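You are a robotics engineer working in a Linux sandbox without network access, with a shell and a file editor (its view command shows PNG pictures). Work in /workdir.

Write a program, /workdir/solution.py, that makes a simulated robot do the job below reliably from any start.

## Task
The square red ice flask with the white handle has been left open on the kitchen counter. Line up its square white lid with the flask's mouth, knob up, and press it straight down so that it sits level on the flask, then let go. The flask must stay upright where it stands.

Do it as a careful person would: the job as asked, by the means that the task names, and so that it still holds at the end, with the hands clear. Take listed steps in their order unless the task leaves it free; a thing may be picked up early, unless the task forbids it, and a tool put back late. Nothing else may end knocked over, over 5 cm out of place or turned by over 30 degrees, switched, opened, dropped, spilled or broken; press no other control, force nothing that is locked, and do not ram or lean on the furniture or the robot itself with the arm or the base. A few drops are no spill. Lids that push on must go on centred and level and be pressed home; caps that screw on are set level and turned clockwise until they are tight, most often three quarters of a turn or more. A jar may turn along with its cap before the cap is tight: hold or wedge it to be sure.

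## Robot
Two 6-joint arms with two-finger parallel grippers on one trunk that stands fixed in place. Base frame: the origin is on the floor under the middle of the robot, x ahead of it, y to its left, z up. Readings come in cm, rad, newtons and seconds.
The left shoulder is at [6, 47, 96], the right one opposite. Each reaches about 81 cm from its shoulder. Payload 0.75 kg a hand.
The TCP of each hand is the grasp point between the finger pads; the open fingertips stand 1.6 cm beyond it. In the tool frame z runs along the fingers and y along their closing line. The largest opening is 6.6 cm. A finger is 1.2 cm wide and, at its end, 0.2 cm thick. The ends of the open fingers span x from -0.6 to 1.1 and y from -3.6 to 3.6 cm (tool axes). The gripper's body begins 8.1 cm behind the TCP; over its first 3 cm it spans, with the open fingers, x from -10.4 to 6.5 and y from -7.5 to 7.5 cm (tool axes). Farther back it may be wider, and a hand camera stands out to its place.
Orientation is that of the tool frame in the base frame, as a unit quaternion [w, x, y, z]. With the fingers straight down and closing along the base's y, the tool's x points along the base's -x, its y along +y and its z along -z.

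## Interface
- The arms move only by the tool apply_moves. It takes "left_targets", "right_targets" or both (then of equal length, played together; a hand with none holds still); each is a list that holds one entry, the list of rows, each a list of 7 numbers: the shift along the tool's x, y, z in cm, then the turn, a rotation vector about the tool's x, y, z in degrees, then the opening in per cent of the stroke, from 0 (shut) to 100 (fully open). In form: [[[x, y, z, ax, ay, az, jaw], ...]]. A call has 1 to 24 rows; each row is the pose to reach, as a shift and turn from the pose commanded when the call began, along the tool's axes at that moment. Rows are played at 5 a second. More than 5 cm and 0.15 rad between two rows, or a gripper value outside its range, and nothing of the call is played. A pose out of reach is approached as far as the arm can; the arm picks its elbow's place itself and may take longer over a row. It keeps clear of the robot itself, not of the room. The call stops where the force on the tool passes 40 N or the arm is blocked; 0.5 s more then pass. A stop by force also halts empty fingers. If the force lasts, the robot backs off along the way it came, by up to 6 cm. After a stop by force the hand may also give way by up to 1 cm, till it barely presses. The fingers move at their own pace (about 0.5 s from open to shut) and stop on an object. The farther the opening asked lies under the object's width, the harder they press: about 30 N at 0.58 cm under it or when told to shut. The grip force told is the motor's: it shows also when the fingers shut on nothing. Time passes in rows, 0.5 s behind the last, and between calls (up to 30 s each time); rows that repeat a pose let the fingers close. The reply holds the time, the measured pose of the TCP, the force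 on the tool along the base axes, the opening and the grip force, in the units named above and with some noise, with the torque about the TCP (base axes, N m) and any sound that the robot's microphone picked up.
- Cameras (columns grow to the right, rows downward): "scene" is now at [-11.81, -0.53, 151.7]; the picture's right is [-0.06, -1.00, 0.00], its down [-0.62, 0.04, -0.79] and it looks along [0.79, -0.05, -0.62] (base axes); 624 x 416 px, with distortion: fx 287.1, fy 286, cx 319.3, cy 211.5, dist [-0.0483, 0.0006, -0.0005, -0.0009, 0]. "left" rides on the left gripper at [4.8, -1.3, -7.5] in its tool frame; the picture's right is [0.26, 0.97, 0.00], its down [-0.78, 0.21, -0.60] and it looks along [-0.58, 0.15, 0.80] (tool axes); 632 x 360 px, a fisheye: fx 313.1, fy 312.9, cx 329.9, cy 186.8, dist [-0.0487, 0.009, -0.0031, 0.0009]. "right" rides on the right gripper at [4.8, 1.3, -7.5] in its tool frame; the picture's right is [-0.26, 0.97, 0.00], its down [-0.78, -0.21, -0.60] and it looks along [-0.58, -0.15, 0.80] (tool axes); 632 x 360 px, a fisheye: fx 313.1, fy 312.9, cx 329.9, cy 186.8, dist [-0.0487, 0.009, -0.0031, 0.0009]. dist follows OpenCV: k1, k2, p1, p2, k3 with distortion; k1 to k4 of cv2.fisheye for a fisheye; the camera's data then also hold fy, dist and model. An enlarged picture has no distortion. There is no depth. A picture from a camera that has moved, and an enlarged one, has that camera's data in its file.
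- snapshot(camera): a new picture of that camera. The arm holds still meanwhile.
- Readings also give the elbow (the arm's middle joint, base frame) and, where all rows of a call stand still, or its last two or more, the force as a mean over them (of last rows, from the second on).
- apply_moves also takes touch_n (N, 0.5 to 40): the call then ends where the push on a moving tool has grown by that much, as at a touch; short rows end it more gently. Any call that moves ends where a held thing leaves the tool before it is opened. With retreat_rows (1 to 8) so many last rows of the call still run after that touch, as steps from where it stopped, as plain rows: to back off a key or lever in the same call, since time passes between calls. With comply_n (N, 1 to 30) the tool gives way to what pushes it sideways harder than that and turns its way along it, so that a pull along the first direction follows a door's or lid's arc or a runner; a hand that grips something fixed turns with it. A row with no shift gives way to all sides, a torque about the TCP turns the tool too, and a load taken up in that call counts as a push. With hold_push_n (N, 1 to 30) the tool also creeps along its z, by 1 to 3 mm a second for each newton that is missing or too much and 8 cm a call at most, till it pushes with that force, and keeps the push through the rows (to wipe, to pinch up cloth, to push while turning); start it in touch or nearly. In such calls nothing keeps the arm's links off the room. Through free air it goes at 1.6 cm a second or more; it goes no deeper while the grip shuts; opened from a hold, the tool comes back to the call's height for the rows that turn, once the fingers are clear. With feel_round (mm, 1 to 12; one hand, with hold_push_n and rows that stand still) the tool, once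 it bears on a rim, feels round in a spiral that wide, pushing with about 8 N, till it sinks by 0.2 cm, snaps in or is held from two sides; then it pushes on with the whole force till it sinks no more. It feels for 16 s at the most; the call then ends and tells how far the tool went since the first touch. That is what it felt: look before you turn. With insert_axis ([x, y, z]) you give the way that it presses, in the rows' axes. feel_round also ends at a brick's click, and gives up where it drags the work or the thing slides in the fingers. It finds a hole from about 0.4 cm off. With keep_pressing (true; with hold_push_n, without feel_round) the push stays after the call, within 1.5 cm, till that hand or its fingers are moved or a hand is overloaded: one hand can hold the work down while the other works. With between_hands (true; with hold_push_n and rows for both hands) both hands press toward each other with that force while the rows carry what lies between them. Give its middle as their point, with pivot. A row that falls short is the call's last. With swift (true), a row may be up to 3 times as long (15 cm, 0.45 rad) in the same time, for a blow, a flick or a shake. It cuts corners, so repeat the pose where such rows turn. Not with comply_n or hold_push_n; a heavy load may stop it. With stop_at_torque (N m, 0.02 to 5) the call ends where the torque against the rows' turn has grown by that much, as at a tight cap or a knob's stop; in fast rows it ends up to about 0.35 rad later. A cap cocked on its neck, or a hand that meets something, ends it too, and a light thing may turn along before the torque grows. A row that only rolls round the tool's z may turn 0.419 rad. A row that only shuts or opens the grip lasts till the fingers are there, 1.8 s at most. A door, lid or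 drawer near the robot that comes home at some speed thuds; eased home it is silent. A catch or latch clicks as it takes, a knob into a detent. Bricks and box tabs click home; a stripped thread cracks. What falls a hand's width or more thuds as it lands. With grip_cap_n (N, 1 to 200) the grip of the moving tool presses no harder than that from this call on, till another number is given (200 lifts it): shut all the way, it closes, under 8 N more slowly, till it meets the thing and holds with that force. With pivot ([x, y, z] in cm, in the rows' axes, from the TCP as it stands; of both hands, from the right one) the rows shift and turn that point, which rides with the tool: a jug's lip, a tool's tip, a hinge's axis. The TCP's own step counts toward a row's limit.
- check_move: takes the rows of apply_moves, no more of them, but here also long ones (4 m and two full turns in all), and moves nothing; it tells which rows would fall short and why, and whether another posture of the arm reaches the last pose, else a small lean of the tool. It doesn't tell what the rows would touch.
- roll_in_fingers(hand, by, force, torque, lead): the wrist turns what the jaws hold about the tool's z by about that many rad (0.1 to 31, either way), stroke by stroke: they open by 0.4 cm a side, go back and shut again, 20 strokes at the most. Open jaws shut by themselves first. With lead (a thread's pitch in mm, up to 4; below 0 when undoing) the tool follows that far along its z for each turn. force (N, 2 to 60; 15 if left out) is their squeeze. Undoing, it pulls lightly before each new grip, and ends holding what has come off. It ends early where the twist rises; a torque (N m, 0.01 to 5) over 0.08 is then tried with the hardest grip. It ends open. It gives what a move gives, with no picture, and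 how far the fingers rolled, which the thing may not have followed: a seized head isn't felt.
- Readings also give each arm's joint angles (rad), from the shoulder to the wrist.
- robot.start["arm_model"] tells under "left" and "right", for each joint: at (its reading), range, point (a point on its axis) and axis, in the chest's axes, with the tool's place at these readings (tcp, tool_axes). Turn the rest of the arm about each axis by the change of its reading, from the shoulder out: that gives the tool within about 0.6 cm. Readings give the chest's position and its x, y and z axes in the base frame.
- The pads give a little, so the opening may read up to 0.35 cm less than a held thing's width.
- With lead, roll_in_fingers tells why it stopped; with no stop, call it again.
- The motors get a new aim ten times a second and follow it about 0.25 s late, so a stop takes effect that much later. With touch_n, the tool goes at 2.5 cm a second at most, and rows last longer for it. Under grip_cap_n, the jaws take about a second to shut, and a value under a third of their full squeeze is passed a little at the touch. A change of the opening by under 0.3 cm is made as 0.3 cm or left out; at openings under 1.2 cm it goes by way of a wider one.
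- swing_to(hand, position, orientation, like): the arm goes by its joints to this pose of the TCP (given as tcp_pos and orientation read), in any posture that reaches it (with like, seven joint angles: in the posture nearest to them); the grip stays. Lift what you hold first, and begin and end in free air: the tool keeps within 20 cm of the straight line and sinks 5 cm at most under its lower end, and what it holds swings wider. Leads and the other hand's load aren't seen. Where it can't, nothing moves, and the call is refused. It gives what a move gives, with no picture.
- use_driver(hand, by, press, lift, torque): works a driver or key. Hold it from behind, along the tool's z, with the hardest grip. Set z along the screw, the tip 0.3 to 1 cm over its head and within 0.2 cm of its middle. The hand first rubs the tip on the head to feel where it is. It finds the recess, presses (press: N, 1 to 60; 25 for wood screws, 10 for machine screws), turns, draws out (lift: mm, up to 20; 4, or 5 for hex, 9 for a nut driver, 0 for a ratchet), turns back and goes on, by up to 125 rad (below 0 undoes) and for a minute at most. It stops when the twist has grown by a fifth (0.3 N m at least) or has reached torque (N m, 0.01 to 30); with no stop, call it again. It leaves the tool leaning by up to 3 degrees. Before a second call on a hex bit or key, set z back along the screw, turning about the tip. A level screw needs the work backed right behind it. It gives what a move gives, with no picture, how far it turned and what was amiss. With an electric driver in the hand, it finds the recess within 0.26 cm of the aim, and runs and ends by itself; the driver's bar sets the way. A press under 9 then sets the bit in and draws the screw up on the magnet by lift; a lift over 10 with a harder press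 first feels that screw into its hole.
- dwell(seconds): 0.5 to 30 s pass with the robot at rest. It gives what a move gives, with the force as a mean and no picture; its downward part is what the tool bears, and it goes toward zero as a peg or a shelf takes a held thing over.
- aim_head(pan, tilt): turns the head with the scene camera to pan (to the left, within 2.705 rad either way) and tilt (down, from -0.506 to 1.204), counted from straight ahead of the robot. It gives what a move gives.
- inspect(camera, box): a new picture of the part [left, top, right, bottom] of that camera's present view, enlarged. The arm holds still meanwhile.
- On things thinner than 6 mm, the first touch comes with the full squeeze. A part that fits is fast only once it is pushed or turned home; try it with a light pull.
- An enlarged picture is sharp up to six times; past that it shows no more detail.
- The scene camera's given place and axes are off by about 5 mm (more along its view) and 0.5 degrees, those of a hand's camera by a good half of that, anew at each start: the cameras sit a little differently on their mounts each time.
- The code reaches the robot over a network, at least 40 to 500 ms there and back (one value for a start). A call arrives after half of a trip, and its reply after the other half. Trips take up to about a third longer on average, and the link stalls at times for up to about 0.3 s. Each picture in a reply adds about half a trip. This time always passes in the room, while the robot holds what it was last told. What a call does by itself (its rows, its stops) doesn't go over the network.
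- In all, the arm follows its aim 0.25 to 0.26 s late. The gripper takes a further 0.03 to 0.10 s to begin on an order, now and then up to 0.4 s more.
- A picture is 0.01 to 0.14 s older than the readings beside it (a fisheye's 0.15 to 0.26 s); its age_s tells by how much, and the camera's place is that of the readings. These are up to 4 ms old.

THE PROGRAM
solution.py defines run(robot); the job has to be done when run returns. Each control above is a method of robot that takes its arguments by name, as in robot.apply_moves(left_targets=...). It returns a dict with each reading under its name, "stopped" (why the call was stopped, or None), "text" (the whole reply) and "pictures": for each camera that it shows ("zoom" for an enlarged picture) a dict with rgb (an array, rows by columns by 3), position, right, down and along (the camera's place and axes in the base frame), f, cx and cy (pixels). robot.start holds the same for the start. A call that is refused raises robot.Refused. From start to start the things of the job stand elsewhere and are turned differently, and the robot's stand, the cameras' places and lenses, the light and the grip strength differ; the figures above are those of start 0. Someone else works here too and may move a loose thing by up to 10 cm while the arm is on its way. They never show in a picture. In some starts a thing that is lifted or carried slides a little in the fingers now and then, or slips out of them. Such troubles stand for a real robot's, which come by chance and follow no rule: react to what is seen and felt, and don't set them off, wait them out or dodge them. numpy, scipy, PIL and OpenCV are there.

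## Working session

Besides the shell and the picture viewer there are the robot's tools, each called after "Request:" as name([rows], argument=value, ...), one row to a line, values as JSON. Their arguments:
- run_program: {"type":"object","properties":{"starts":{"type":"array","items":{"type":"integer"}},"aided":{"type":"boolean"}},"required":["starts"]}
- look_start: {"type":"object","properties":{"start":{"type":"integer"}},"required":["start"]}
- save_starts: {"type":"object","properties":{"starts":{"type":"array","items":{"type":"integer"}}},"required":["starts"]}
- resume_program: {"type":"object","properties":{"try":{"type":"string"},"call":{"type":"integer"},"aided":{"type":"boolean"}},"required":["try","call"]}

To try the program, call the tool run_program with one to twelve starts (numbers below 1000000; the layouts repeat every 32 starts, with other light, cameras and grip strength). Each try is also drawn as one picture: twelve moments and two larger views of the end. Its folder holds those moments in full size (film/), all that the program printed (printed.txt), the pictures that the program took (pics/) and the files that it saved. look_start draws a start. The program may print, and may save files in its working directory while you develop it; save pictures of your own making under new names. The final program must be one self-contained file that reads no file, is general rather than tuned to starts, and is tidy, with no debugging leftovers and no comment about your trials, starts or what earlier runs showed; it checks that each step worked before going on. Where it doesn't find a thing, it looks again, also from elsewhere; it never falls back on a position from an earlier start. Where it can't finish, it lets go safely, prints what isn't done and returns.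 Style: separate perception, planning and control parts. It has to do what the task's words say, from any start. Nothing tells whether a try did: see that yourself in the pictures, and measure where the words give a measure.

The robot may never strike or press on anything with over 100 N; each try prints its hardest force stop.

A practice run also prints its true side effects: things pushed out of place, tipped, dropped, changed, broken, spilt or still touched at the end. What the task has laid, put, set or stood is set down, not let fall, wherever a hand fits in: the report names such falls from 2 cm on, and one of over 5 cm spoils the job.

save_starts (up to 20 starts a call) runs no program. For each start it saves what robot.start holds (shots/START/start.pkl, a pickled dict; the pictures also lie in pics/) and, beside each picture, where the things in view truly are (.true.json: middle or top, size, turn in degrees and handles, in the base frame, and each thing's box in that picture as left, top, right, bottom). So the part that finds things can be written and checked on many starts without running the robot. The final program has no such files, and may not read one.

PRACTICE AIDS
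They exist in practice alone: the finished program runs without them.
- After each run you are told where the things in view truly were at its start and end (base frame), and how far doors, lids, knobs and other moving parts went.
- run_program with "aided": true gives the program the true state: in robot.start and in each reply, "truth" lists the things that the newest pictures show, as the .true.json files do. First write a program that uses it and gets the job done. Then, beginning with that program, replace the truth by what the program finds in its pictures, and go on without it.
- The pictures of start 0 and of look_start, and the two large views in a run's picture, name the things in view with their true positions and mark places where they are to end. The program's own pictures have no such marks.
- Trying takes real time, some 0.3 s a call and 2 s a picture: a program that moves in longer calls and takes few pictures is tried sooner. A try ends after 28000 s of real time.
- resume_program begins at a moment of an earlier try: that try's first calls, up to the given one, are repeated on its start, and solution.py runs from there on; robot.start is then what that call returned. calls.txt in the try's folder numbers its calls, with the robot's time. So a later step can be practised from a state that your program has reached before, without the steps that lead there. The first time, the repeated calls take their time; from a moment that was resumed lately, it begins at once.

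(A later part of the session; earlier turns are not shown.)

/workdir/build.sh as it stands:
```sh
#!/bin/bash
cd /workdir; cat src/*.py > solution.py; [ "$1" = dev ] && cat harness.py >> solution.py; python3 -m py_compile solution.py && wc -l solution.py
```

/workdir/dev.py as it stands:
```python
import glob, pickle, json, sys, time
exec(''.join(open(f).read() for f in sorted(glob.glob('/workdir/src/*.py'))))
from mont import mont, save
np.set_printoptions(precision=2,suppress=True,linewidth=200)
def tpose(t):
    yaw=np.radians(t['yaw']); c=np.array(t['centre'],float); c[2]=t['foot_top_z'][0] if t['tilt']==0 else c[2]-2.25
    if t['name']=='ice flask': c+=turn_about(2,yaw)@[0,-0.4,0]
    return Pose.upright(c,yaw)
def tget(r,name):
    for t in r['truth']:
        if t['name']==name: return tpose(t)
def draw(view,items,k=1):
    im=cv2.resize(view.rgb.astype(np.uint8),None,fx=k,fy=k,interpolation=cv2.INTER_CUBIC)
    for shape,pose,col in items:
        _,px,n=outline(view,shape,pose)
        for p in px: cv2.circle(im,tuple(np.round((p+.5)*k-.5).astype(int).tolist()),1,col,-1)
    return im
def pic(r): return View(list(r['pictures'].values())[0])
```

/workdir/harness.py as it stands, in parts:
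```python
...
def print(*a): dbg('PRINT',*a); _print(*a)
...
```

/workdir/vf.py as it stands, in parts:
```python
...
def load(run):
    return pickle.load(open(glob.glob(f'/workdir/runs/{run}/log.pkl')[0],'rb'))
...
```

```bash
cd /workdir && head -6 runs/022_start2031/dbg.txt | cut -c1-180; cat tg2.py | head -30
```

```text
    fit lid pic 6 sup 0.83 vis 53 [71.09  2.2  83.26] yaw -29.8 tilt 2.6 d [ 2.99 -0.8  -1.74]
    fit flask pic 7 sup 0.97 vis 76 [ 58.3  -16.51  86.36] yaw 43.2 tilt 0.4 d [ 0.87 -0.65  1.36]
    fit lid pic 8 sup 0.97 vis 53 [66.38  2.11 86.36] yaw -30.4 tilt 0.6 d [-0.94  0.01  0.  ]
SURVEY edge 51.1 flask [ 58.3  -16.51  86.36] yaw 43.2 tilt 0.4 lid [66.38  2.11 86.36] yaw -30.4 tilt 0.6 misfit [20.36 16.41  0.64]
PLAN left head -23 pitch 22 turn 10 goal [56.6   6.5  86.36] yaw -20.4 tilt 0.0 closes False cost 2.8
  move #10 t198 l p[ 53.63   7.27 106.44] wr 54.9 F[-15.5, 17.2, -8.5] gap 6.60 miss [-0.09 -0.11 -0.67] [0.4 0.7 0.4]
from dev import *
def one(d):
    log,fits=pickle.load(open(d+'/log.pkl','rb')); seen=set(); rng=np.random.default_rng(len(log)); out=[]
    for f in fits:
        if f['kind']!='lid' or f['spread'][3]!=0.07 or f['support']<.9: continue
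        h=log[f['pic']][1]['camera']
        if h in seen: continue
        seen.add(h); r=[x for n,k,x in log[:f['pic']] if n=='apply_moves'][-1]; p=np.array(r[h+'_tcp_pos']); F=Pose(*f['pose']); v=pic(log[f['pic']][2])
        for ang,sh in ((9,3),(13,4.5)):
            a,b=rng.normal(size=(2,3)); E=F.turned(a/np.linalg.norm(a)*np.radians(ang),F.p).shifted(b/np.linalg.norm(b)*sh)
            g=fit_lid(v,[E],FROM_THE_HAND,p); ok=g.pose.distance(F)<0.8 and g.support>SURE
            out.append((ang,ok,g.support>SURE and not ok,g.pose.distance(F),np.degrees(g.pose.angle(F))))
    return out
if __name__=='__main__':
    from multiprocessing import Pool
    R=np.array(sum(Pool(2).map(one,sorted(glob.glob('runs/016*')+glob.glob('runs/018*'))),[]),float)
    for a in (9,13):
        X=R[R[:,0]==a]; print(a,len(X),'ok',X[:,1].mean(),'false',X[:,2].mean(),'err of ok',X[X[:,1]>0][:,3:].mean(0),'false errs',X[X[:,2]>0][:,3:].tolist().__repr__()[:200])
```

```bash
cd /workdir && cat > theld.py <<'EOF'
import sys,glob,pickle,numpy as np
from scipy.spatial.transform import Rotation as Ro
np.set_printoptions(precision=2,suppress=True,linewidth=200)
H=[];N=[]
for d in sorted(sum((glob.glob(f'/workdir/runs/{a}*') for a in sys.argv[1:]),[])):
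    log,fits=pickle.load(open(d+'/log.pkl','rb')); prev=None
    for f in fits:
        dp=f['pose'][0]-f['prior'][0]; ang=np.degrees(Ro.from_matrix(f['pose'][1]@f['prior'][1].T).magnitude())
        if f['kind']=='lid' and f['spread'][3]==0.06:
            H.append([np.linalg.norm(dp),ang,f['support']])
            if H[-1][0]>1.4 or ang>6 or f['support']<0.72: print('held',d[-13:],f['pic'],dp,'%.1f %.2f'%(ang,f['support']),f['pose'][0])
        if f['kind']=='lid' and f['spread'][3]==0.07:
            if prev is not None and prev['spread'][3]==0.07 and prev['support']>0.55:
                N.append([np.linalg.norm(dp),ang,f['support']])
                if N[-1][0]>1.0 or f['support']<0.75: print('near',d[-13:],f['pic'],dp,'%.1f %.2f'%(ang,f['support']))
        prev=f
for A in (H,N): print(len(A)); print(np.percentile(A,[0,5,50,95,99,100],axis=0).T)
EOF
python3 theld.py 016 018 019 020 021
```

```text
near s/016_start23 70 [ 5.38 -1.12  0.75] 0.8 0.99
near s/016_start23 83 [0.95 0.87 0.34] 3.0 0.92
held s/016_start27 20 [-0.19 -0.09 -2.26] 2.6 1.00 [51.75  9.38 84.14]
near s/016_start28 10 [-4.44  0.94  0.25] 8.9 0.62
near 018_start1002 49 [0.64 0.64 0.71] 5.5 0.40
near 018_start1014 47 [ 6.9  -0.17 -0.14] 1.7 1.00
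near 018_start1023 47 [-1.39  0.47 -0.23] 1.3 0.95
held 018_start1023 62 [ 0.04 -0.04 -0.04] 0.3 0.70 [ 63.97  -5.96 101.72]
held 018_start1023 71 [ 0.46 -0.07 -0.22] 1.0 0.68 [ 64.39  -5.96 101.72]
held 018_start1023 77 [-0.32 -0.01  0.27] 1.0 0.70 [ 63.57  -5.88 102.23]
held 018_start1023 82 [-0.16 -0.02  0.18] 1.8 0.70 [ 63.85  -5.76 101.19]
held 018_start1023 84 [-0.25  0.11 -0.01] 1.5 0.65 [ 64.38  -5.89 101.59]
held 018_start1023 91 [-0.13 -0.01  0.08] 0.4 0.69 [ 63.8   -5.89 100.72]
near 018_start1027 95 [ 0.07 -0.55  0.02] 1.0 0.74
near 018_start1036 12 [ 0.25  1.24 -0.95] 3.8 0.34
near 019_start1008 82 [-0.67 -1.05  0.25] 2.1 0.94
near 019_start2002 12 [ 0.43 -0.43  0.88] 1.9 0.97
near 020_start2011 12 [ 4.   -3.24 -0.1 ] 0.8 0.92
near 020_start2011 61 [-1.03  0.41  0.05] 2.4 0.89
near 020_start2011 89 [-0.89  0.58  0.18] 2.4 0.95
near 020_start2011 119 [-1.04  0.64  0.03] 2.8 0.94
near 020_start2011 149 [-1.11  0.56 -0.02] 2.9 0.91
near 020_start2011 176 [-0.89  0.62 -0.11] 2.6 0.94
near 020_start2012 12 [-1.57 -3.24  0.28] 1.6 0.89
near 020_start2014 48 [ 4.45 -0.88 -0.34] 2.5 0.66
near 020_start2016 71 [ 0.68 -0.98  0.04] 2.7 0.97
held 020_start2018 18 [ 0.35  0.08 -2.2 ] 1.0 1.00 [55.84 16.02 84.51]
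near 020_start2019 59 [ 0.02 -0.25  0.21] 0.6 0.74
near 021_start2024 48 [ 0.47 -0.9   0.05] 2.0 0.89
near 021_start2028 12 [0.66 7.72 0.49] 1.2 0.96
near 021_start2031 111 [-0.    0.87  0.36] 11.6 0.33
near 021_start2056 60 [ 0.16 -0.9  -0.48] 2.6 0.79
606
[[0.01 0.04 0.13 0.7  1.04 2.27]
 [0.03 0.12 0.4  2.89 4.39 5.71]
 [0.65 0.82 0.99 1.   1.   1.  ]]
188
[[ 0.05  0.09  0.36  1.31  5.72  7.76]
 [ 0.07  0.18  0.63  2.55  5.97 11.65]
 [ 0.33  0.82  0.96  0.99  1.    1.  ]]
```

Request:
run_program(starts=[3000,3001,3002,3003,3004,3005,3006,3007,3008,3009,3010,3011])

```text
start 3000: the program ran to its end; ended at 149 s after 81 calls; force stops 0; side effects: none; picture: runs/023_start3000/film.png
truly, at the start (base frame, cm): ice flask lid middle [57.5, 22.6, 87.2], turned -153.0 degrees; ice flask middle [62.0, -8.7, 92.5], turned -173.0 degrees
truly, at the end (base frame, cm): ice flask lid middle [61.8, -8.4, 102.3], turned -172.0 degrees; ice flask middle [62.0, -8.7, 92.5], turned -173.0 degrees; peanut bowl middle [67.0, -62.0, 87.6], turned 0.0 degrees
truly, parts that move: rice dispenser lever slides from 0 (shut) to 30 (open) mm: -0 at the start, -0 to -0 on the way, -0 at the end; chopstick drawer slides from 0 (shut) to 360 (open) mm: 0 at the start, 0 to 0 on the way, 0 at the end; spoon drawer slides from 0 (shut) to 360 (open) mm: 0 at the start, 0 to 0 on the way, 0 at the end; unlock button slides from 0 (shut) to 3 (open) mm: -0 at the start, -0 to -0 on the way, -0 at the end; reboil button slides from 0 (shut) to 3 (open) mm: -0 at the start, -0 to -0 on the way, -0 at the end; blender dial turns from 0 (shut) to 120 (open) degrees: 0 at the start, 0 to 0 on the way, 0 at the end; blender paddle turns from 0 (shut) to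 360 (open) degrees: 0 at the start, 0 to 0 on the way, 0 at the end
The lid is pressed onto the flask.

start 3001: the program ran to its end; ended at 202 s after 122 calls; force stops 0; side effects: none; picture: runs/023_start3001/film.png
truly, at the start (base frame, cm): ice flask lid middle [61.6, 20.0, 87.2], turned -107.0 degrees; ice flask middle [63.0, -7.6, 92.5], turned -162.0 degrees
truly, at the end (base frame, cm): ice flask lid middle [62.9, -7.2, 102.3], turned -71.0 degrees; ice flask middle [63.1, -7.6, 92.5], turned -162.0 degrees; peanut bowl middle [67.0, -62.0, 87.6], turned 0.0 degrees
truly, parts that move: rice dispenser lever slides from 0 (shut) to 30 (open) mm: -0 at the start, -0 to -0 on the way, -0 at the end; chopstick drawer slides from 0 (shut) to 360 (open) mm: 0 at the start, 0 to 0 on the way, 0 at the end; spoon drawer slides from 0 (shut) to 360 (open) mm: 0 at the start, 0 to 0 on the way, 0 at the end; cook button slides from 0 (shut) to 3 (open) mm: -0 at the start, -0 to -0 on the way, -0 at the end; unlock button slides from 0 (shut) to 3 (open) mm: -0 at the start, -0 to -0 on the way, -0 at the end; dispense button slides from 0 (shut) to 3 (open) mm: -0 at the start, -0 to -0 on the way, -0 at the end; reboil button slides from 0 (shut) to 3 (open) mm: -0 at the start, -0 to -0 on the way, -0 at the end; blender dial turns from 0 (shut) to 120 (open) degrees: 0 at the start, 0 to 0 on the way, 0 at the end
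The lid is pressed onto the flask.

start 3002: the program ran to its end; ended at 192 s after 110 calls; force stops 0; side effects: none; picture: runs/023_start3002/film.png
truly, at the start (base frame, cm): ice flask lid middle [58.6, 31.4, 87.2], turned -168.0 degrees; ice flask middle [59.0, -12.8, 92.5], turned -38.0 degrees
truly, at the end (base frame, cm): ice flask lid middle [58.7, -13.3, 102.3], turned 142.0 degrees; ice flask middle [59.0, -12.8, 92.5], turned -38.0 degrees; peanut bowl middle [67.0, -62.0, 87.6], turned 0.0 degrees
truly, parts that move: rice dispenser lever slides from 0 (shut) to 30 (open) mm: -0 at the start, -0 to -0 on the way, -0 at the end; chopstick drawer slides from 0 (shut) to 360 (open) mm: 0 at the start, 0 to 0 on the way, 0 at the end; cook button slides from 0 (shut) to 3 (open) mm: -0 at the start, -0 to -0 on the way, -0 at the end; spoon drawer slides from 0 (shut) to 360 (open) mm: 0 at the start, 0 to 0 on the way, 0 at the end; unlock button slides from 0 (shut) to 3 (open) mm: -0 at the start, -0 to -0 on the way, -0 at the end; dispense button slides from 0 (shut) to 3 (open) mm: -0 at the start, -0 to -0 on the way, -0 at the end; reboil button slides from 0 (shut) to 3 (open) mm: -0 at the start, -0 to -0 on the way, -0 at the end; blender dial turns from 0 (shut) to 120 (open) degrees: 0 at the start, 0 to 0 on the way, 0 at the end
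Starting afresh: the lid isn't where it was.
The lid is pressed onto the flask.

start 3003: the program ran to its end; ended at 184 s after 97 calls; force stops 0; side effects: none; picture: runs/023_start3003/film.png
truly, at the start (base frame, cm): ice flask lid middle [56.0, 12.9, 87.2], turned 109.0 degrees; ice flask middle [62.1, -8.2, 92.5], turned 82.0 degrees
truly, at the end (base frame, cm): ice flask lid middle [62.4, -8.3, 102.3], turned 82.0 degrees; ice flask middle [62.1, -8.2, 92.5], turned 82.0 degrees; peanut bowl middle [67.0, -67.0, 87.6], turned 0.0 degrees
truly, parts that move: spoon drawer slides from 0 (shut) to 360 (open) mm: 0 at the start, 0 to 0 on the way, 0 at the end; chopstick drawer slides from 0 (shut) to 360 (open) mm: 0 at the start, 0 to 0 on the way, 0 at the end; rice dispenser lever slides from 0 (shut) to 30 (open) mm: -0 at the start, -0 to -0 on the way, -0 at the end; unlock button slides from 0 (shut) to 3 (open) mm: -0 at the start, -0 to -0 on the way, -0 at the end; blender dial turns from 0 (shut) to 120 (open) degrees: 0 at the start, 0 to 0 on the way, 0 at the end
Starting afresh: the lid isn't where it was.
The lid is pressed onto the flask.

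start 3004: the program ran to its end; ended at 127 s after 81 calls; force stops 0; side effects: none; picture: runs/023_start3004/film.png
truly, at the start (base frame, cm): ice flask lid middle [64.3, 11.3, 87.2], turned 88.0 degrees; ice flask middle [63.8, -15.5, 92.5], turned 123.0 degrees
truly, at the end (base frame, cm): ice flask lid middle [64.0, -15.2, 102.3], turned 33.0 degrees; ice flask middle [63.8, -15.5, 92.5], turned 123.0 degrees; peanut bowl middle [67.0, -67.0, 87.6], turned 0.0 degrees
truly, parts that move: rice dispenser lever slides from 0 (shut) to 30 (open) mm: -0 at the start, -0 to -0 on the way, -0 at the end; chopstick drawer slides from 0 (shut) to 360 (open) mm: 0 at the start, 0 to 0 on the way, 0 at the end; spoon drawer slides from 0 (shut) to 360 (open) mm: 0 at the start, 0 to 0 on the way, 0 at the end; unlock button slides from 0 (shut) to 3 (open) mm: -0 at the start, -0 to -0 on the way, -0 at the end; dispense button slides from 0 (shut) to 3 (open) mm: -0 at the start, -0 to -0 on the way, -0 at the end; reboil button slides from 0 (shut) to 3 (open) mm: -0 at the start, -0 to -0 on the way, -0 at the end; blender dial turns from 0 (shut) to 120 (open) degrees: 0 at the start, 0 to 0 on the way, 0 at the end; blender paddle turns from 0 (shut) to 360 (open) degrees: 0 at the start, 0 to 0 on the way, 0 at the end
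The lid is pressed onto the flask.

start 3005: the program ran to its end; ended at 122 s after 80 calls; force stops 0; side effects: none; picture: runs/023_start3005/film.png
truly, at the start (base frame, cm): ice flask lid middle [59.3, 27.0, 87.2], turned -160.0 degrees; ice flask middle [65.9, -15.6, 92.5], turned 11.0 degrees
truly, at the end (base frame, cm): ice flask lid middle [66.0, -15.9, 102.3], turned -169.0 degrees; ice flask middle [65.9, -15.6, 92.5], turned 11.0 degrees; peanut bowl middle [67.0, -67.0, 87.6], turned 0.0 degrees
truly, parts that move: rice dispenser lever slides from 0 (shut) to 30 (open) mm: -0 at the start, -0 to -0 on the way, -0 at the end; chopstick drawer slides from 0 (shut) to 360 (open) mm: 0 at the start, 0 to 0 on the way, 0 at the end; cook button slides from 0 (shut) to 3 (open) mm: -0 at the start, -0 to -0 on the way, -0 at the end; spoon drawer slides from 0 (shut) to 360 (open) mm: 0 at the start, 0 to 0 on the way, 0 at the end; unlock button slides from 0 (shut) to 3 (open) mm: -0 at the start, -0 to -0 on the way, -0 at the end; dispense button slides from 0 (shut) to 3 (open) mm: -0 at the start, -0 to -0 on the way, -0 at the end; reboil button slides from 0 (shut) to 3 (open) mm: -0 at the start, -0 to -0 on the way, -0 at the end; blender dial turns from 0 (shut) to 120 (open) degrees: 0 at the start, 0 to 0 on the way, 0 at the end
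The lid is pressed onto the flask.

start 3006: the program ran to its end; ended at 145 s after 81 calls; force stops 0; side effects: none; picture: runs/023_start3006/film.png
truly, at the start (base frame, cm): ice flask lid middle [59.4, 17.0, 87.2], turned 111.0 degrees; ice flask middle [57.4, -11.4, 92.5], turned 101.0 degrees
truly, at the end (base frame, cm): ice flask lid middle [57.7, -11.2, 102.3], turned 102.0 degrees; ice flask middle [57.4, -11.4, 92.5], turned 101.0 degrees; peanut bowl middle [67.0, -62.0, 87.6], turned 0.0 degrees
truly, parts that move: rice dispenser lever slides from 0 (shut) to 30 (open) mm: -0 at the start, -0 to -0 on the way, -0 at the end; chopstick drawer slides from 0 (shut) to 360 (open) mm: 0 at the start, 0 to 0 on the way, 0 at the end; spoon drawer slides from 0 (shut) to 360 (open) mm: 0 at the start, 0 to 0 on the way, 0 at the end; unlock button slides from 0 (shut) to 3 (open) mm: -0 at the start, -0 to -0 on the way, -0 at the end; dispense button slides from 0 (shut) to 3 (open) mm: -0 at the start, -0 to -0 on the way, -0 at the end; reboil button slides from 0 (shut) to 3 (open) mm: -0 at the start, -0 to -0 on the way, -0 at the end; blender dial turns from 0 (shut) to 120 (open) degrees: 0 at the start, 0 to 0 on the way, 0 at the end
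The lid is pressed onto the flask.

start 3007: the program ran to its end; ended at 184 s after 127 calls; force stops 0; side effects: none; picture: runs/023_start3007/film.png
truly, at the start (base frame, cm): ice flask lid middle [60.8, 19.9, 87.2], turned 173.0 degrees; ice flask middle [63.5, -6.0, 92.5], turned -110.0 degrees
truly, at the end (base frame, cm): ice flask lid middle [62.9, -5.7, 102.3], turned 160.0 degrees; ice flask middle [63.5, -6.0, 92.5], turned -110.0 degrees; peanut bowl middle [67.0, -57.0, 87.6], turned 0.0 degrees
truly, parts that move: rice dispenser lever slides from 0 (shut) to 30 (open) mm: -0 at the start, -0 to -0 on the way, -0 at the end; spoon drawer slides from 0 (shut) to 360 (open) mm: 0 at the start, 0 to 0 on the way, 0 at the end; chopstick drawer slides from 0 (shut) to 360 (open) mm: 0 at the start, 0 to 0 on the way, 0 at the end; unlock button slides from 0 (shut) to 3 (open) mm: -0 at the start, -0 to -0 on the way, -0 at the end; dispense button slides from 0 (shut) to 3 (open) mm: -0 at the start, -0 to -0 on the way, -0 at the end; reboil button slides from 0 (shut) to 3 (open) mm: -0 at the start, -0 to -0 on the way, -0 at the end; blender dial turns from 0 (shut) to 120 (open) degrees: 0 at the start, 0 to 0 on the way, 0 at the end; blender paddle turns from 0 (shut) to 360 (open) degrees: 0 at the start, 0 to 0 on the way, 0 at the end
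Starting afresh: the lid has slipped out of the fingers.
The lid is pressed onto the flask.

start 3008: the program ran to its end; ended at 316 s after 193 calls; force stops 0; side effects: none; picture: runs/023_start3008/film.png
truly, at the start (base frame, cm): ice flask lid middle [62.1, 13.5, 87.2], turned 151.0 degrees; ice flask middle [66.3, -14.8, 92.5], turned -13.0 degrees
truly, at the end (base frame, cm): ice flask lid middle [66.1, -15.3, 102.3], turned 167.0 degrees; ice flask middle [66.3, -14.8, 92.5], turned -13.0 degrees; peanut bowl middle [72.0, -67.0, 87.6], turned 0.0 degrees
truly, parts that move: rice dispenser lever slides from 0 (shut) to 30 (open) mm: -0 at the start, -0 to -0 on the way, -0 at the end; chopstick drawer slides from 0 (shut) to 360 (open) mm: 0 at the start, 0 to 0 on the way, 0 at the end; spoon drawer slides from 0 (shut) to 360 (open) mm: 0 at the start, 0 to 0 on the way, 0 at the end; unlock button slides from 0 (shut) to 3 (open) mm: -0 at the start, -0 to -0 on the way, -0 at the end; dispense button slides from 0 (shut) to 3 (open) mm: -0 at the start, -0 to -0 on the way, -0 at the end; reboil button slides from 0 (shut) to 3 (open) mm: -0 at the start, -0 to -0 on the way, -0 at the end; blender dial turns from 0 (shut) to 120 (open) degrees: 0 at the start, 0 to 0 on the way, 0 at the end
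Starting afresh: the lid has slipped out of the fingers.
Starting afresh: the lid isn't where it was.
Starting afresh: the lid has slipped out of the fingers.
The lid is pressed onto the flask.

start 3009: the program ran to its end; ended at 148 s after 92 calls; force stops 0; side effects: none; picture: runs/023_start3009/film.png
truly, at the start (base frame, cm): ice flask lid middle [59.3, 10.0, 87.2], turned 82.0 degrees; ice flask middle [60.7, -13.6, 92.5], turned 16.0 degrees
truly, at the end (base frame, cm): ice flask lid middle [61.1, -14.1, 102.3], turned 107.0 degrees; ice flask middle [60.7, -13.6, 92.5], turned 16.0 degrees; peanut bowl middle [67.0, -67.0, 87.6], turned 0.0 degrees
truly, parts that move: rice dispenser lever slides from 0 (shut) to 30 (open) mm: -0 at the start, -0 to -0 on the way, -0 at the end; chopstick drawer slides from 0 (shut) to 360 (open) mm: 0 at the start, 0 to 0 on the way, 0 at the end; spoon drawer slides from 0 (shut) to 360 (open) mm: 0 at the start, 0 to 0 on the way, 0 at the end; unlock button slides from 0 (shut) to 3 (open) mm: -0 at the start, -0 to -0 on the way, -0 at the end; dispense button slides from 0 (shut) to 3 (open) mm: -0 at the start, -0 to -0 on the way, -0 at the end; reboil button slides from 0 (shut) to 3 (open) mm: -0 at the start, -0 to -0 on the way, -0 at the end; blender dial turns from 0 (shut) to 120 (open) degrees: 0 at the start, 0 to 0 on the way, 0 at the end
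Starting afresh: the lid has slipped out of the fingers.
Starting afresh: the lid isn't where it was.
The lid is pressed onto the flask.

start 3010: the program ran to its end; ended at 149 s after 90 calls; force stops 0; side effects: none; picture: runs/023_start3010/film.png
truly, at the start (base frame, cm): ice flask lid middle [57.3, 16.2, 87.2], turned -10.0 degrees; ice flask middle [58.2, -11.8, 92.5], turned 13.0 degrees
truly, at the end (base frame, cm): ice flask lid middle [58.2, -12.0, 102.3], turned 14.0 degrees; ice flask middle [58.2, -11.8, 92.5], turned 13.0 degrees; peanut bowl middle [67.0, -62.0, 87.6], turned 0.0 degrees
truly, parts that move: rice dispenser lever slides from 0 (shut) to 30 (open) mm: -0 at the start, -0 to -0 on the way, -0 at the end; chopstick drawer slides from 0 (shut) to 360 (open) mm: 0 at the start, 0 to 0 on the way, 0 at the end; spoon drawer slides from 0 (shut) to 360 (open) mm: 0 at the start, 0 to 0 on the way, 0 at the end; unlock button slides from 0 (shut) to 3 (open) mm: -0 at the start, -0 to -0 on the way, -0 at the end; dispense button slides from 0 (shut) to 3 (open) mm: -0 at the start, -0 to -0 on the way, -0 at the end; reboil button slides from 0 (shut) to 3 (open) mm: -0 at the start, -0 to -0 on the way, -0 at the end; blender dial turns from 0 (shut) to 120 (open) degrees: 0 at the start, 0 to 0 on the way, 0 at the end
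The lid is pressed onto the flask.

start 3011: the program ran to its end; ended at 222 s after 142 calls; force stops 0; side effects: none; picture: runs/023_start3011/film.png
truly, at the start (base frame, cm): ice flask lid middle [64.1, 17.4, 87.2], turned 99.0 degrees; ice flask middle [61.2, -2.5, 92.5], turned 61.0 degrees
truly, at the end (base frame, cm): ice flask lid middle [61.8, -2.8, 102.3], turned 61.0 degrees; ice flask middle [61.2, -2.5, 92.5], turned 61.0 degrees; peanut bowl middle [67.0, -57.0, 87.6], turned 0.0 degrees
truly, parts that move: rice dispenser lever slides from 0 (shut) to 30 (open) mm: -0 at the start, -0 to -0 on the way, -0 at the end; spoon drawer slides from 0 (shut) to 360 (open) mm: 0 at the start, 0 to 0 on the way, 0 at the end; chopstick drawer slides from 0 (shut) to 360 (open) mm: 0 at the start, 0 to 0 on the way, 0 at the end; blender dial turns from 0 (shut) to 120 (open) degrees: 0 at the start, 0 to 0 on the way, 0 at the end; blender paddle turns from 0 (shut) to 360 (open) degrees: 0 at the start, 0 to 0 on the way, 0 at the end
Starting afresh: the lid has slipped out of the fingers.
Starting afresh: the lid has slipped out of the fingers.
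The lid is pressed onto the flask.
```

```bash
cd /workdir; python3 rep.py 023 | sed -E "s/\[' the lid.*|\[\" the lid.*//" | cut -c10-220; python3 tslip.py 021 023 | cut -c1-110
```

```text
3000  seen [' [0.14 0.18 0.25]'] | sup hand 0.95 held 0.85 lying 0.87 flask 0.96 | ['left -55 40c', 'right 31 28C'] press 12:18 20:27 23:28 stops 0 [] t 145.7 calls 81
3001  seen [' [0.03 0.67 0.25]'] | sup hand 0.89 held 0.88 lying 0.90 flask 0.97 | ['left -56 45c', 'right 27 25C', 'right 33 28C'] press 12:17 20:23 26:30 12:19 20:28 stops 0 [] t 200.0 calls 122
3002  seen [' [0.18 0.1  0.14]'] | sup hand 0.37 held 0.80 lying 0.83 flask 0.97 | ['left 13 40c', 'left 14 40c', 'right 29 28C'] press 12:13 20:21 28:29 stops 0 
3003  seen [' [0.07 0.31 0.23]'] | sup hand 0.94 held 0.86 lying 0.89 flask 0.93 | ['left 3 40c', 'left 15 35c', 'right 40 31C'] press 12:17 20:26 23:30 stops 0 
3004  seen [' [0.11 0.1  0.37]'] | sup hand 0.98 held 0.91 lying 0.90 flask 0.96 | ['left -22 40c', 'right 39 40C'] press 12:18 20:25 24:32 stops 0 [] t 125.1 calls 81
3005  seen [' [0.09 0.42 0.59]'] | sup hand 0.95 held 0.86 lying 0.93 flask 0.93 | ['left -54 35c', 'right 28 31C'] press 12:17 20:27 22:30 stops 0 [] t 120.5 calls 80
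3006  seen [' [0.16 0.82 0.38]'] | sup hand 0.91 held 0.77 lying 0.87 flask 0.93 | ['left -52 40c', 'right 17 22C'] press 12:14 20:21 28:27 30:29 stops 0 [] t 142.0 calls 81
3007  seen [' [0.19 0.26 0.68]'] | sup hand 0.92 held 0.82 lying 0.84 flask 0.94 | ['left -12 45c', 'right 41 28C', 'right 37 25C'] press 12:16 20:27 22:29 stops 1 
3008  seen [' [0.15 0.06 0.48]'] | sup hand 0.89 held 0.93 lying 0.82 flask 0.96 | ['left -61 40c', 'left -61 40c', 'right 33 25C', 'left -21 25c', 'right 23 22C', 'right 23 22C'] press 12:17 20:23 26:30 stops 2
3009  seen [' [0.27 0.42 0.88]'] | sup hand 0.86 held 0.77 lying 0.37 flask 0.93 | ['left -49 40c', 'left -49 40c', 'right 27 25C'] press 12:19 20:24 25:31 stops 1 
3010  seen [' [0.21 1.09 0.19]'] | sup hand 0.90 held 0.80 lying 0.89 flask 0.93 | ['left -56 45c', 'right 17 22C'] press 12:14 20:22 27:26 31:34 stops 0 [] t 146.3 calls 90
3011  seen [' [0.25 0.02 0.4 ]'] | sup hand 0.71 held 0.78 lying 0.24 flask 0.96 | ['left -5 28R', 'left -5 28R', 'left -5 28R', 'right 47 25C'] press 12:18 20:27 22:32 stops 2 
021_start2025 moves 0 dt 4 from [ 3.1 29.9  0.2] at [ 2.9 30.1  2.8] d 30.2 -> [ 2.3 30.   0.2]  0.4  ['oves s
021_start2026 moves 1 dt 6 from [ 0.  24.9  0.1] at [-2.7 22.3  3.3] d 22.5 -> [-2.2 22.7  0. ]  0.4  ['oves s
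021_start2031 moves 2 dt 8 from [-1.2 21.6  0. ] at [-1.3 18.8 17.5] d 18.8 -> [-0.1 17.9  0.1]  0.5  ['oves s
023_start3007 moves 1 dt 5 from [-9.5 16.4  0.1] at [-9.9 16.4  8.1] d 19.2 -> [-9.5 16.6  0.2]  0.7  ['oves s
023_start3008 moves 1 dt 6 from [-3.9 28.8 -0.1] at [-4.  29.1  0.2] d 29.3 -> [-3.9 28.9 -0.1]  0.5  ['oves s
023_start3008 moves 1 dt 6 from [-4.5 17.8 -0.1] at [-4.8 17.   7.1] d 17.7 -> [-4.7 17.2 -0.1]  0.4  ['moves 
023_start3009 moves 0 dt 4 from [-1.5 24.  -0.2] at [-1.5 24.2  2.3] d 24.3 -> [-1.5 24.  -0.2]  0.7  ['oves s
023_start3011 moves 1 dt 6 from [ 2.5 20.1  0.1] at [ 2.1 19.4 11.9] d 19.5 -> [ 2.5 19.8  0.1]  0.4  ['oves s
023_start3011 moves 1 dt 6 from [ 2.5 19.8  0.1] at [ 2.1 19.6  9. ] d 19.7 -> [ 1.9 20.   0.1]  0.4  ['oves s
9 24
```

```bash
cd /workdir && for r in 3009 3011; do grep -nE -B1 -A4 "fit lid .* sup 0\.[1-4]" runs/023_start$r/dbg.txt | sed -E 's/ +/ /g' | cut -c1-150 | head -14; echo; done
```

```text
97- move #87 t144 r p[ 37.79 -49.09 112.48] wr 39.1 F[11.4, 0.4, 5.1] gap 6.58 miss [-0.21 0.26 0.48] [-0. -0.6 0.7]
98: fit lid pic 89 sup 0.37 vis 53 [ 78.13 -16.93 88. ] yaw 18.3 tilt 3.5 d [-2.27 2.57 3. ]
99- fit lid pic 90 sup 0.84 vis 53 [ 61.81 -14.59 100.92] yaw 16.6 tilt 0.9 d [-0.59 -0.59 0.92]
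100- fit flask pic 91 sup 0.95 vis 47 [ 61.68 -14.62 85.9 ] yaw 16.2 tilt 0.5 d [-0.76 0.28 -0. ]
101-SURVEY edge 51.4 flask [ 61.68 -14.62 85.9 ] yaw 16.2 tilt 0.5 lid [ 61.85 -14.6 100.9 ] yaw 16.6 tilt 0.9 misfit [0.27 0.42 0.88]
102-PRINT The lid is pressed onto the flask.

30- move #29 t48 l p[ 37.74 49.39 112.49] wr 40.2 F[12.5, 0.4, 5.2] gap 6.60 miss [-0.26 0.04 0.49] [ 0.8 -1.2 0.6]
31: fit lid pic 31 sup 0.24 vis 52 [ 81.11 48.25 100.18] yaw 13.7 tilt 1.3 d [-0.29 0.75 0.18]
32- fit lid pic 32 sup 0.96 vis 53 [64.43 17.2 84.61] yaw 9.2 tilt 0.4 d [ 1.53 -0.3 -0.39]
33- fit flask pic 33 sup 0.97 vis 76 [61.95 -2.65 84.52] yaw -28.7 tilt 0.4 d [ 0.43 -0.21 0. ]
34-SURVEY edge 49.9 flask [61.95 -2.65 84.52] yaw -28.7 tilt 0.4 lid [64.43 17.2 84.61] yaw 9.2 tilt 0.4 misfit [20.1 37.9 0.41]
35-PLAN left head -5 pitch 28 turn -35 goal [59.37 -0.43 99.52] yaw -25.9 tilt 0.0 closes False cost 3.2
```

```bash
cd /workdir && cp -r src src_bak2 && ./build.sh && python3 -m pyflakes solution.py 2>&1 | head; grep -nE "open\(|pickle|dbg|truth|TODO|start [0-9]|run 0" solution.py; awk 'length>120' solution.py; sed -n '/^ROUNDS/,/^    # -.* looking/p' solution.py; md5sum solution.py
```

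```text
1275 solution.py
python3.13: No module named pyflakes
ROUNDS = 24
PRESS_FORCE = 30.0      # as read, which takes in some 6 N of the joints' friction
CREEP = np.array([0.13, 0.0, 0.0])      # the wrist gives under the press, which moves the lid away from the robot

# Tolerances: sideways, turn, tilt.
ROUGHLY = np.array([0.8, np.radians(6), np.radians(4)])
LINED_UP = np.array([0.18, np.radians(1.5), np.radians(2.5)])
SEATED = np.array([0.35, np.radians(3), np.radians(2.5)])


class Job:
    """Looks, plans one carry, does it, and looks again, till the lid is pressed on and seen to sit right."""

    def __init__(self, robot):
        self.arms = {hand: Arm(robot, hand) for hand in ("left", "right")}
        self.eyes = Eyes(robot)
        self.world = None
        self.in_hand = None     # the held lid's pose in the tool's axes
        self.failed = []        # the carries that haven't got hold of the lid where it lies now
        self.creep = CREEP      # how far the lid is expected to move while it is pressed and let go

    def close_flask(self):
        for arm in self.arms.values():
            arm.swing_to_rest()
        self.survey()
        tolerance = SEATED
        for _ in range(ROUNDS):
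            carry = self.next_carry()
            lid_before = self.world.lid
            pressed = self.attempt(self.arms[carry.hand], carry)
            self.survey()
            lid, seat = self.world.lid, self.world.seat
            if lid.distance(lid_before) > 1.5:
                self.failed.clear()
            if pressed:
                if rests_at(lid, seat, tolerance):
                    return
                if rests_at(lid, seat, 1.5 * ROUGHLY):
                    self.creep = np.clip(self.creep + 0.6 * (lid.p - seat.p) * [1, 1, 0], -0.45, 0.45)
                tolerance = np.minimum(1.2 * tolerance, 1.5 * SEATED)
        raise Unfinished("the lid doesn't sit squarely on the flask")

    def next_carry(self):
        """Plan a carry. Where there is none, something may have been misjudged, so look again from other angles."""
        models = {hand: arm.model for hand, arm in self.arms.items()}
        for k in range(len(HEAD_AIMS)):
            if k:
                self.survey(HEAD_AIMS[k:] + HEAD_AIMS[:k])
            carry = plan_carry(models, self.world, self.failed)
            if carry:
                return carry
        raise Unfinished("neither arm can bring the lid to the flask")

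    def attempt(self, arm, carry):
        """Do one carry and end with the hand empty and at rest. True if the lid has been pressed onto the flask."""
        self.in_hand = None
        try:
            self.take(arm, carry)
            self.fly(arm, carry, self.world.lid.p, LIFT)
            if not carry.closes:
                self.set_down(arm, carry.goal, ROUGHLY)
                return False
            goal = carry.goal.shifted(-self.creep)
            return rests_at(self.set_down(arm, goal, LINED_UP), goal, ROUGHLY) and self.press(arm)
        except Setback as setback:
            print(f"Starting afresh: {setback}.")
            if self.in_hand is None:
                self.failed.append(carry)
            elif arm.holds_something():
                with suppress(Setback):
                    self.park(arm, carry.pitch)
            return False
        finally:
            self.withdraw(arm)

    # ---------------------------------------------------------------------------- looking
49b1dd8735db8e36300fb94eec058b14  solution.py
```

Request:
run_program(starts=[5000,5001,5002,5003,5004,5005,5006,5007,5008,5009,5010,5011])

```text
start 5000: the program ran to its end; ended at 113 s after 83 calls; force stops 0; side effects: none; picture: runs/024_start5000/film.png
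truly, at the start (base frame, cm): ice flask lid middle [61.1, 13.5, 87.2], turned -85.0 degrees; ice flask middle [62.4, -9.3, 92.5], turned -85.0 degrees
truly, at the end (base frame, cm): ice flask lid middle [61.8, -9.3, 102.3], turned -85.0 degrees; ice flask middle [62.4, -9.3, 92.5], turned -85.0 degrees
truly, parts that move: rice dispenser lever slides from 0 (shut) to 30 (open) mm: -0 at the start, -0 to -0 on the way, -0 at the end; chopstick drawer slides from 0 (shut) to 360 (open) mm: 0 at the start, 0 to 0 on the way, 0 at the end; spoon drawer slides from 0 (shut) to 360 (open) mm: 0 at the start, 0 to 0 on the way, 0 at the end; unlock button slides from 0 (shut) to 3 (open) mm: -0 at the start, -0 to -0 on the way, -0 at the end; dispense button slides from 0 (shut) to 3 (open) mm: -0 at the start, -0 to -0 on the way, -0 at the end; reboil button slides from 0 (shut) to 3 (open) mm: -0 at the start, -0 to -0 on the way, -0 at the end; blender dial turns from 0 (shut) to 120 (open) degrees: 0 at the start, 0 to 0 on the way, 0 at the end
The lid is pressed onto the flask.

start 5001: the program ran to its end; ended at 135 s after 83 calls; force stops 1, the hardest at 40 N; side effects: none; picture: runs/024_start5001/film.png
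truly, at the start (base frame, cm): ice flask lid middle [66.4, 18.7, 87.2], turned -25.0 degrees; ice flask middle [63.2, -11.0, 92.5], turned 53.0 degrees
truly, at the end (base frame, cm): ice flask lid middle [63.4, -11.1, 102.3], turned -37.0 degrees; ice flask middle [63.2, -11.0, 92.5], turned 53.0 degrees; peanut bowl middle [72.0, -62.0, 87.6], turned 0.0 degrees
truly, parts that move: rice dispenser lever slides from 0 (shut) to 30 (open) mm: -0 at the start, -0 to -0 on the way, -0 at the end; chopstick drawer slides from 0 (shut) to 360 (open) mm: 0 at the start, 0 to 0 on the way, 0 at the end; spoon drawer slides from 0 (shut) to 360 (open) mm: 0 at the start, 0 to 0 on the way, 0 at the end; unlock button slides from 0 (shut) to 3 (open) mm: -0 at the start, -0 to -0 on the way, -0 at the end; dispense button slides from 0 (shut) to 3 (open) mm: -0 at the start, -0 to -0 on the way, -0 at the end; reboil button slides from 0 (shut) to 3 (open) mm: -0 at the start, -0 to -0 on the way, -0 at the end; blender dial turns from 0 (shut) to 120 (open) degrees: 0 at the start, 0 to 0 on the way, 0 at the end
The lid is pressed onto the flask.

start 5002: the program ran to its end; ended at 142 s after 95 calls; force stops 0; side effects: none; picture: runs/024_start5002/film.png
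truly, at the start (base frame, cm): ice flask lid middle [61.0, 11.1, 87.2], turned -60.0 degrees; ice flask middle [60.5, -13.6, 92.5], turned 64.0 degrees
truly, at the end (base frame, cm): ice flask lid middle [60.7, -13.6, 102.3], turned -115.0 degrees; ice flask middle [60.5, -13.6, 92.5], turned 64.0 degrees; peanut bowl middle [67.0, -67.0, 87.6], turned 0.0 degrees
truly, parts that move: rice dispenser lever slides from 0 (shut) to 30 (open) mm: -0 at the start, -0 to -0 on the way, -0 at the end; chopstick drawer slides from 0 (shut) to 360 (open) mm: 0 at the start, 0 to 0 on the way, 0 at the end; spoon drawer slides from 0 (shut) to 360 (open) mm: 0 at the start, 0 to 0 on the way, 0 at the end; unlock button slides from 0 (shut) to 3 (open) mm: -0 at the start, -0 to -0 on the way, -0 at the end; dispense button slides from 0 (shut) to 3 (open) mm: -0 at the start, -0 to -0 on the way, -0 at the end; reboil button slides from 0 (shut) to 3 (open) mm: -0 at the start, -0 to -0 on the way, -0 at the end; blender dial turns from 0 (shut) to 120 (open) degrees: 0 at the start, 0 to 0 on the way, 0 at the end
Starting afresh: the lid isn't where it was.
The lid is pressed onto the flask.

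start 5003: the program ran to its end; ended at 145 s after 89 calls; force stops 0; side effects: none; picture: runs/024_start5003/film.png
truly, at the start (base frame, cm): ice flask lid middle [61.7, 18.3, 87.2], turned -12.0 degrees; ice flask middle [60.9, -2.2, 92.5], turned 173.0 degrees
truly, at the end (base frame, cm): ice flask lid middle [60.8, -1.8, 102.3], turned -7.0 degrees; ice flask middle [60.9, -2.2, 92.5], turned 173.0 degrees; peanut bowl middle [67.0, -62.0, 87.6], turned 0.0 degrees
truly, parts that move: rice dispenser lever slides from 0 (shut) to 30 (open) mm: -0 at the start, -0 to -0 on the way, -0 at the end; chopstick drawer slides from 0 (shut) to 360 (open) mm: 0 at the start, 0 to 0 on the way, 0 at the end; spoon drawer slides from 0 (shut) to 360 (open) mm: 0 at the start, 0 to 0 on the way, 0 at the end; unlock button slides from 0 (shut) to 3 (open) mm: -0 at the start, -0 to -0 on the way, -0 at the end; dispense button slides from 0 (shut) to 3 (open) mm: -0 at the start, -0 to -0 on the way, -0 at the end; reboil button slides from 0 (shut) to 3 (open) mm: -0 at the start, -0 to -0 on the way, -0 at the end; blender dial turns from 0 (shut) to 120 (open) degrees: 0 at the start, 0 to 0 on the way, 0 at the end
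The lid is pressed onto the flask.

start 5004: the program ran to its end; ended at 229 s after 148 calls; force stops 0; side effects: none; picture: runs/024_start5004/film.png
truly, at the start (base frame, cm): ice flask lid middle [62.6, 15.6, 87.2], turned -167.0 degrees; ice flask middle [66.4, -6.4, 92.5], turned -100.0 degrees
truly, at the end (base frame, cm): ice flask lid middle [65.8, -6.2, 102.3], turned 171.0 degrees; ice flask middle [66.4, -6.3, 92.5], turned -100.0 degrees; peanut bowl middle [67.0, -57.0, 87.6], turned 0.0 degrees
truly, parts that move: rice dispenser lever slides from 0 (shut) to 30 (open) mm: -0 at the start, -0 to -0 on the way, -0 at the end; unlock button slides from 0 (shut) to 3 (open) mm: -0 at the start, -0 to -0 on the way, -0 at the end; dispense button slides from 0 (shut) to 3 (open) mm: -0 at the start, -0 to -0 on the way, -0 at the end; chopstick drawer slides from 0 (shut) to 360 (open) mm: 0 at the start, 0 to 0 on the way, 0 at the end; reboil button slides from 0 (shut) to 3 (open) mm: -0 at the start, -0 to -0 on the way, -0 at the end; spoon drawer slides from 0 (shut) to 360 (open) mm: 0 at the start, 0 to 0 on the way, 0 at the end; cook button slides from 0 (shut) to 3 (open) mm: -0 at the start, -0 to -0 on the way, -0 at the end; blender dial turns from 0 (shut) to 120 (open) degrees: 0 at the start, 0 to 0 on the way, 0 at the end
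Starting afresh: the lid has slipped out of the fingers.
Starting afresh: the lid isn't where it was.
Starting afresh: the lid has slipped out of the fingers.
The lid is pressed onto the flask.

start 5005: the program ran to its end; ended at 123 s after 84 calls; force stops 0; side effects: none; picture: runs/024_start5005/film.png
truly, at the start (base frame, cm): ice flask lid middle [62.0, 21.8, 87.2], turned -78.0 degrees; ice flask middle [66.2, -17.3, 92.5], turned 75.0 degrees
truly, at the end (base frame, cm): ice flask lid middle [66.5, -17.3, 102.3], turned -105.0 degrees; ice flask middle [66.2, -17.3, 92.5], turned 75.0 degrees; peanut bowl middle [67.0, -72.0, 87.6], turned 0.0 degrees
truly, parts that move: rice dispenser lever slides from 0 (shut) to 30 (open) mm: -0 at the start, -0 to -0 on the way, -0 at the end; chopstick drawer slides from 0 (shut) to 360 (open) mm: 0 at the start, 0 to 0 on the way, 0 at the end; cook button slides from 0 (shut) to 3 (open) mm: -0 at the start, -0 to -0 on the way, -0 at the end; spoon drawer slides from 0 (shut) to 360 (open) mm: 0 at the start, 0 to 0 on the way, 0 at the end; unlock button slides from 0 (shut) to 3 (open) mm: -0 at the start, -0 to -0 on the way, -0 at the end; dispense button slides from 0 (shut) to 3 (open) mm: -0 at the start, -0 to -0 on the way, -0 at the end; reboil button slides from 0 (shut) to 3 (open) mm: -0 at the start, -0 to -0 on the way, -0 at the end; blender dial turns from 0 (shut) to 120 (open) degrees: 0 at the start, 0 to 0 on the way, 0 at the end
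The lid is pressed onto the flask.

start 5006: the program ran to its end; ended at 130 s after 87 calls; force stops 0; side effects: none; picture: runs/024_start5006/film.png
truly, at the start (base frame, cm): ice flask lid middle [61.0, 16.2, 87.2], turned 119.0 degrees; ice flask middle [57.3, -7.0, 92.5], turned -158.0 degrees
truly, at the end (base frame, cm): ice flask lid middle [56.9, -6.7, 102.3], turned 113.0 degrees; ice flask middle [57.3, -7.0, 92.5], turned -158.0 degrees; peanut bowl middle [67.0, -57.0, 87.6], turned 0.0 degrees
truly, parts that move: rice dispenser lever slides from 0 (shut) to 30 (open) mm: -0 at the start, -0 to -0 on the way, -0 at the end; unlock button slides from 0 (shut) to 3 (open) mm: -0 at the start, -0 to -0 on the way, -0 at the end; chopstick drawer slides from 0 (shut) to 360 (open) mm: 0 at the start, 0 to 0 on the way, 0 at the end; spoon drawer slides from 0 (shut) to 360 (open) mm: 0 at the start, 0 to 0 on the way, 0 at the end; dispense button slides from 0 (shut) to 3 (open) mm: -0 at the start, -0 to -0 on the way, -0 at the end; reboil button slides from 0 (shut) to 3 (open) mm: -0 at the start, -0 to -0 on the way, -0 at the end; blender dial turns from 0 (shut) to 120 (open) degrees: 0 at the start, 0 to 0 on the way, 0 at the end
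The lid is pressed onto the flask.

start 5007: the program ran to its end; ended at 112 s after 80 calls; force stops 0; side effects: none; picture: runs/024_start5007/film.png
truly, at the start (base frame, cm): ice flask lid middle [59.5, 9.5, 87.2], turned -100.0 degrees; ice flask middle [58.3, -15.6, 92.5], turned 134.0 degrees
truly, at the end (base frame, cm): ice flask lid middle [58.4, -15.3, 102.3], turned -136.0 degrees; ice flask middle [58.3, -15.6, 92.5], turned 134.0 degrees; peanut bowl middle [67.0, -67.0, 87.6], turned 0.0 degrees
truly, parts that move: rice dispenser lever slides from 0 (shut) to 30 (open) mm: -0 at the start, -0 to -0 on the way, -0 at the end; chopstick drawer slides from 0 (shut) to 360 (open) mm: 0 at the start, 0 to 0 on the way, 0 at the end; spoon drawer slides from 0 (shut) to 360 (open) mm: 0 at the start, 0 to 0 on the way, 0 at the end; unlock button slides from 0 (shut) to 3 (open) mm: -0 at the start, -0 to -0 on the way, -0 at the end; dispense button slides from 0 (shut) to 3 (open) mm: -0 at the start, -0 to -0 on the way, -0 at the end; reboil button slides from 0 (shut) to 3 (open) mm: -0 at the start, -0 to -0 on the way, -0 at the end; blender dial turns from 0 (shut) to 120 (open) degrees: 0 at the start, 0 to 0 on the way, 0 at the end
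The lid is pressed onto the flask.

start 5008: the program ran to its end; ended at 201 s after 143 calls; force stops 0; side effects: none; picture: runs/024_start5008/film.png
truly, at the start (base frame, cm): ice flask lid middle [61.0, 9.3, 87.2], turned 83.0 degrees; ice flask middle [58.8, -17.3, 92.5], turned -114.0 degrees
truly, at the end (base frame, cm): ice flask lid middle [58.3, -17.2, 102.3], turned 67.0 degrees; ice flask middle [58.8, -17.3, 92.5], turned -114.0 degrees; peanut bowl middle [67.0, -67.0, 87.6], turned 0.0 degrees
truly, parts that move: rice dispenser lever slides from 0 (shut) to 30 (open) mm: -0 at the start, -0 to -0 on the way, -0 at the end; unlock button slides from 0 (shut) to 3 (open) mm: -0 at the start, -0 to -0 on the way, -0 at the end; chopstick drawer slides from 0 (shut) to 360 (open) mm: 0 at the start, 0 to 0 on the way, 0 at the end; spoon drawer slides from 0 (shut) to 360 (open) mm: 0 at the start, 0 to 0 on the way, 0 at the end; dispense button slides from 0 (shut) to 3 (open) mm: -0 at the start, -0 to -0 on the way, -0 at the end; reboil button slides from 0 (shut) to 3 (open) mm: -0 at the start, -0 to -0 on the way, -0 at the end; blender dial turns from 0 (shut) to 120 (open) degrees: 0 at the start, 0 to 0 on the way, 0 at the end
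Starting afresh: the lid isn't where it was.
The lid is pressed onto the flask.

start 5009: the program ran to its end; ended at 134 s after 81 calls; force stops 0; side effects: none; picture: runs/024_start5009/film.png
truly, at the start (base frame, cm): ice flask lid middle [64.2, 18.2, 87.2], turned 173.0 degrees; ice flask middle [62.4, -1.9, 92.5], turned -107.0 degrees
truly, at the end (base frame, cm): ice flask lid middle [62.1, -1.6, 102.3], turned 162.0 degrees; ice flask middle [62.4, -1.9, 92.5], turned -107.0 degrees; peanut bowl middle [67.0, -67.0, 87.6], turned 0.0 degrees
truly, parts that move: rice dispenser lever slides from 0 (shut) to 30 (open) mm: -0 at the start, -0 to -0 on the way, -0 at the end; chopstick drawer slides from 0 (shut) to 360 (open) mm: 0 at the start, 0 to 0 on the way, 0 at the end; spoon drawer slides from 0 (shut) to 360 (open) mm: 0 at the start, 0 to 0 on the way, 0 at the end; unlock button slides from 0 (shut) to 3 (open) mm: -0 at the start, -0 to -0 on the way, -0 at the end; dispense button slides from 0 (shut) to 3 (open) mm: -0 at the start, -0 to -0 on the way, -0 at the end; cook button slides from 0 (shut) to 3 (open) mm: -0 at the start, -0 to -0 on the way, -0 at the end; reboil button slides from 0 (shut) to 3 (open) mm: -0 at the start, -0 to -0 on the way, -0 at the end; blender dial turns from 0 (shut) to 120 (open) degrees: 0 at the start, 0 to 0 on the way, 0 at the end
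The lid is pressed onto the flask.

start 5010: the program ran to its end; ended at 166 s after 103 calls; force stops 0; side effects: none; picture: runs/024_start5010/film.png
truly, at the start (base frame, cm): ice flask lid middle [63.8, 20.3, 87.2], turned -87.0 degrees; ice flask middle [60.1, -4.9, 92.5], turned 147.0 degrees
truly, at the end (base frame, cm): ice flask lid middle [60.2, -4.4, 102.3], turned -123.0 degrees; ice flask middle [60.1, -4.9, 92.5], turned 147.0 degrees; peanut bowl middle [67.0, -62.0, 87.6], turned 0.0 degrees
truly, parts that move: rice dispenser lever slides from 0 (shut) to 30 (open) mm: -0 at the start, -0 to -0 on the way, -0 at the end; chopstick drawer slides from 0 (shut) to 360 (open) mm: 0 at the start, 0 to 0 on the way, 0 at the end; spoon drawer slides from 0 (shut) to 360 (open) mm: 0 at the start, 0 to 0 on the way, 0 at the end; blender dial turns from 0 (shut) to 120 (open) degrees: 0 at the start, 0 to 0 on the way, 0 at the end
Starting afresh: the lid has slipped out of the fingers.
The lid is pressed onto the flask.

start 5011: the program ran to its end; ended at 128 s after 82 calls; force stops 0; side effects: none; picture: runs/024_start5011/film.png
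truly, at the start (base frame, cm): ice flask lid middle [62.0, 4.3, 87.2], turned -110.0 degrees; ice flask middle [56.7, -21.0, 92.5], turned 74.0 degrees
truly, at the end (base frame, cm): ice flask lid middle [56.9, -21.1, 102.3], turned -106.0 degrees; ice flask middle [56.7, -21.0, 92.5], turned 74.0 degrees; peanut bowl middle [67.0, -67.0, 87.6], turned 0.0 degrees
truly, parts that move: rice dispenser lever slides from 0 (shut) to 30 (open) mm: -0 at the start, -0 to -0 on the way, -0 at the end; unlock button slides from 0 (shut) to 3 (open) mm: -0 at the start, -0 to -0 on the way, -0 at the end; spoon drawer slides from 0 (shut) to 360 (open) mm: 0 at the start, 0 to 0 on the way, 0 at the end; chopstick drawer slides from 0 (shut) to 360 (open) mm: 0 at the start, 0 to 0 on the way, 0 at the end; dispense button slides from 0 (shut) to 3 (open) mm: -0 at the start, -0 to -0 on the way, -0 at the end; reboil button slides from 0 (shut) to 3 (open) mm: -0 at the start, -0 to -0 on the way, -0 at the end; blender dial turns from 0 (shut) to 120 (open) degrees: 0 at the start, 0 to 0 on the way, 0 at the end
The lid is pressed onto the flask.
```

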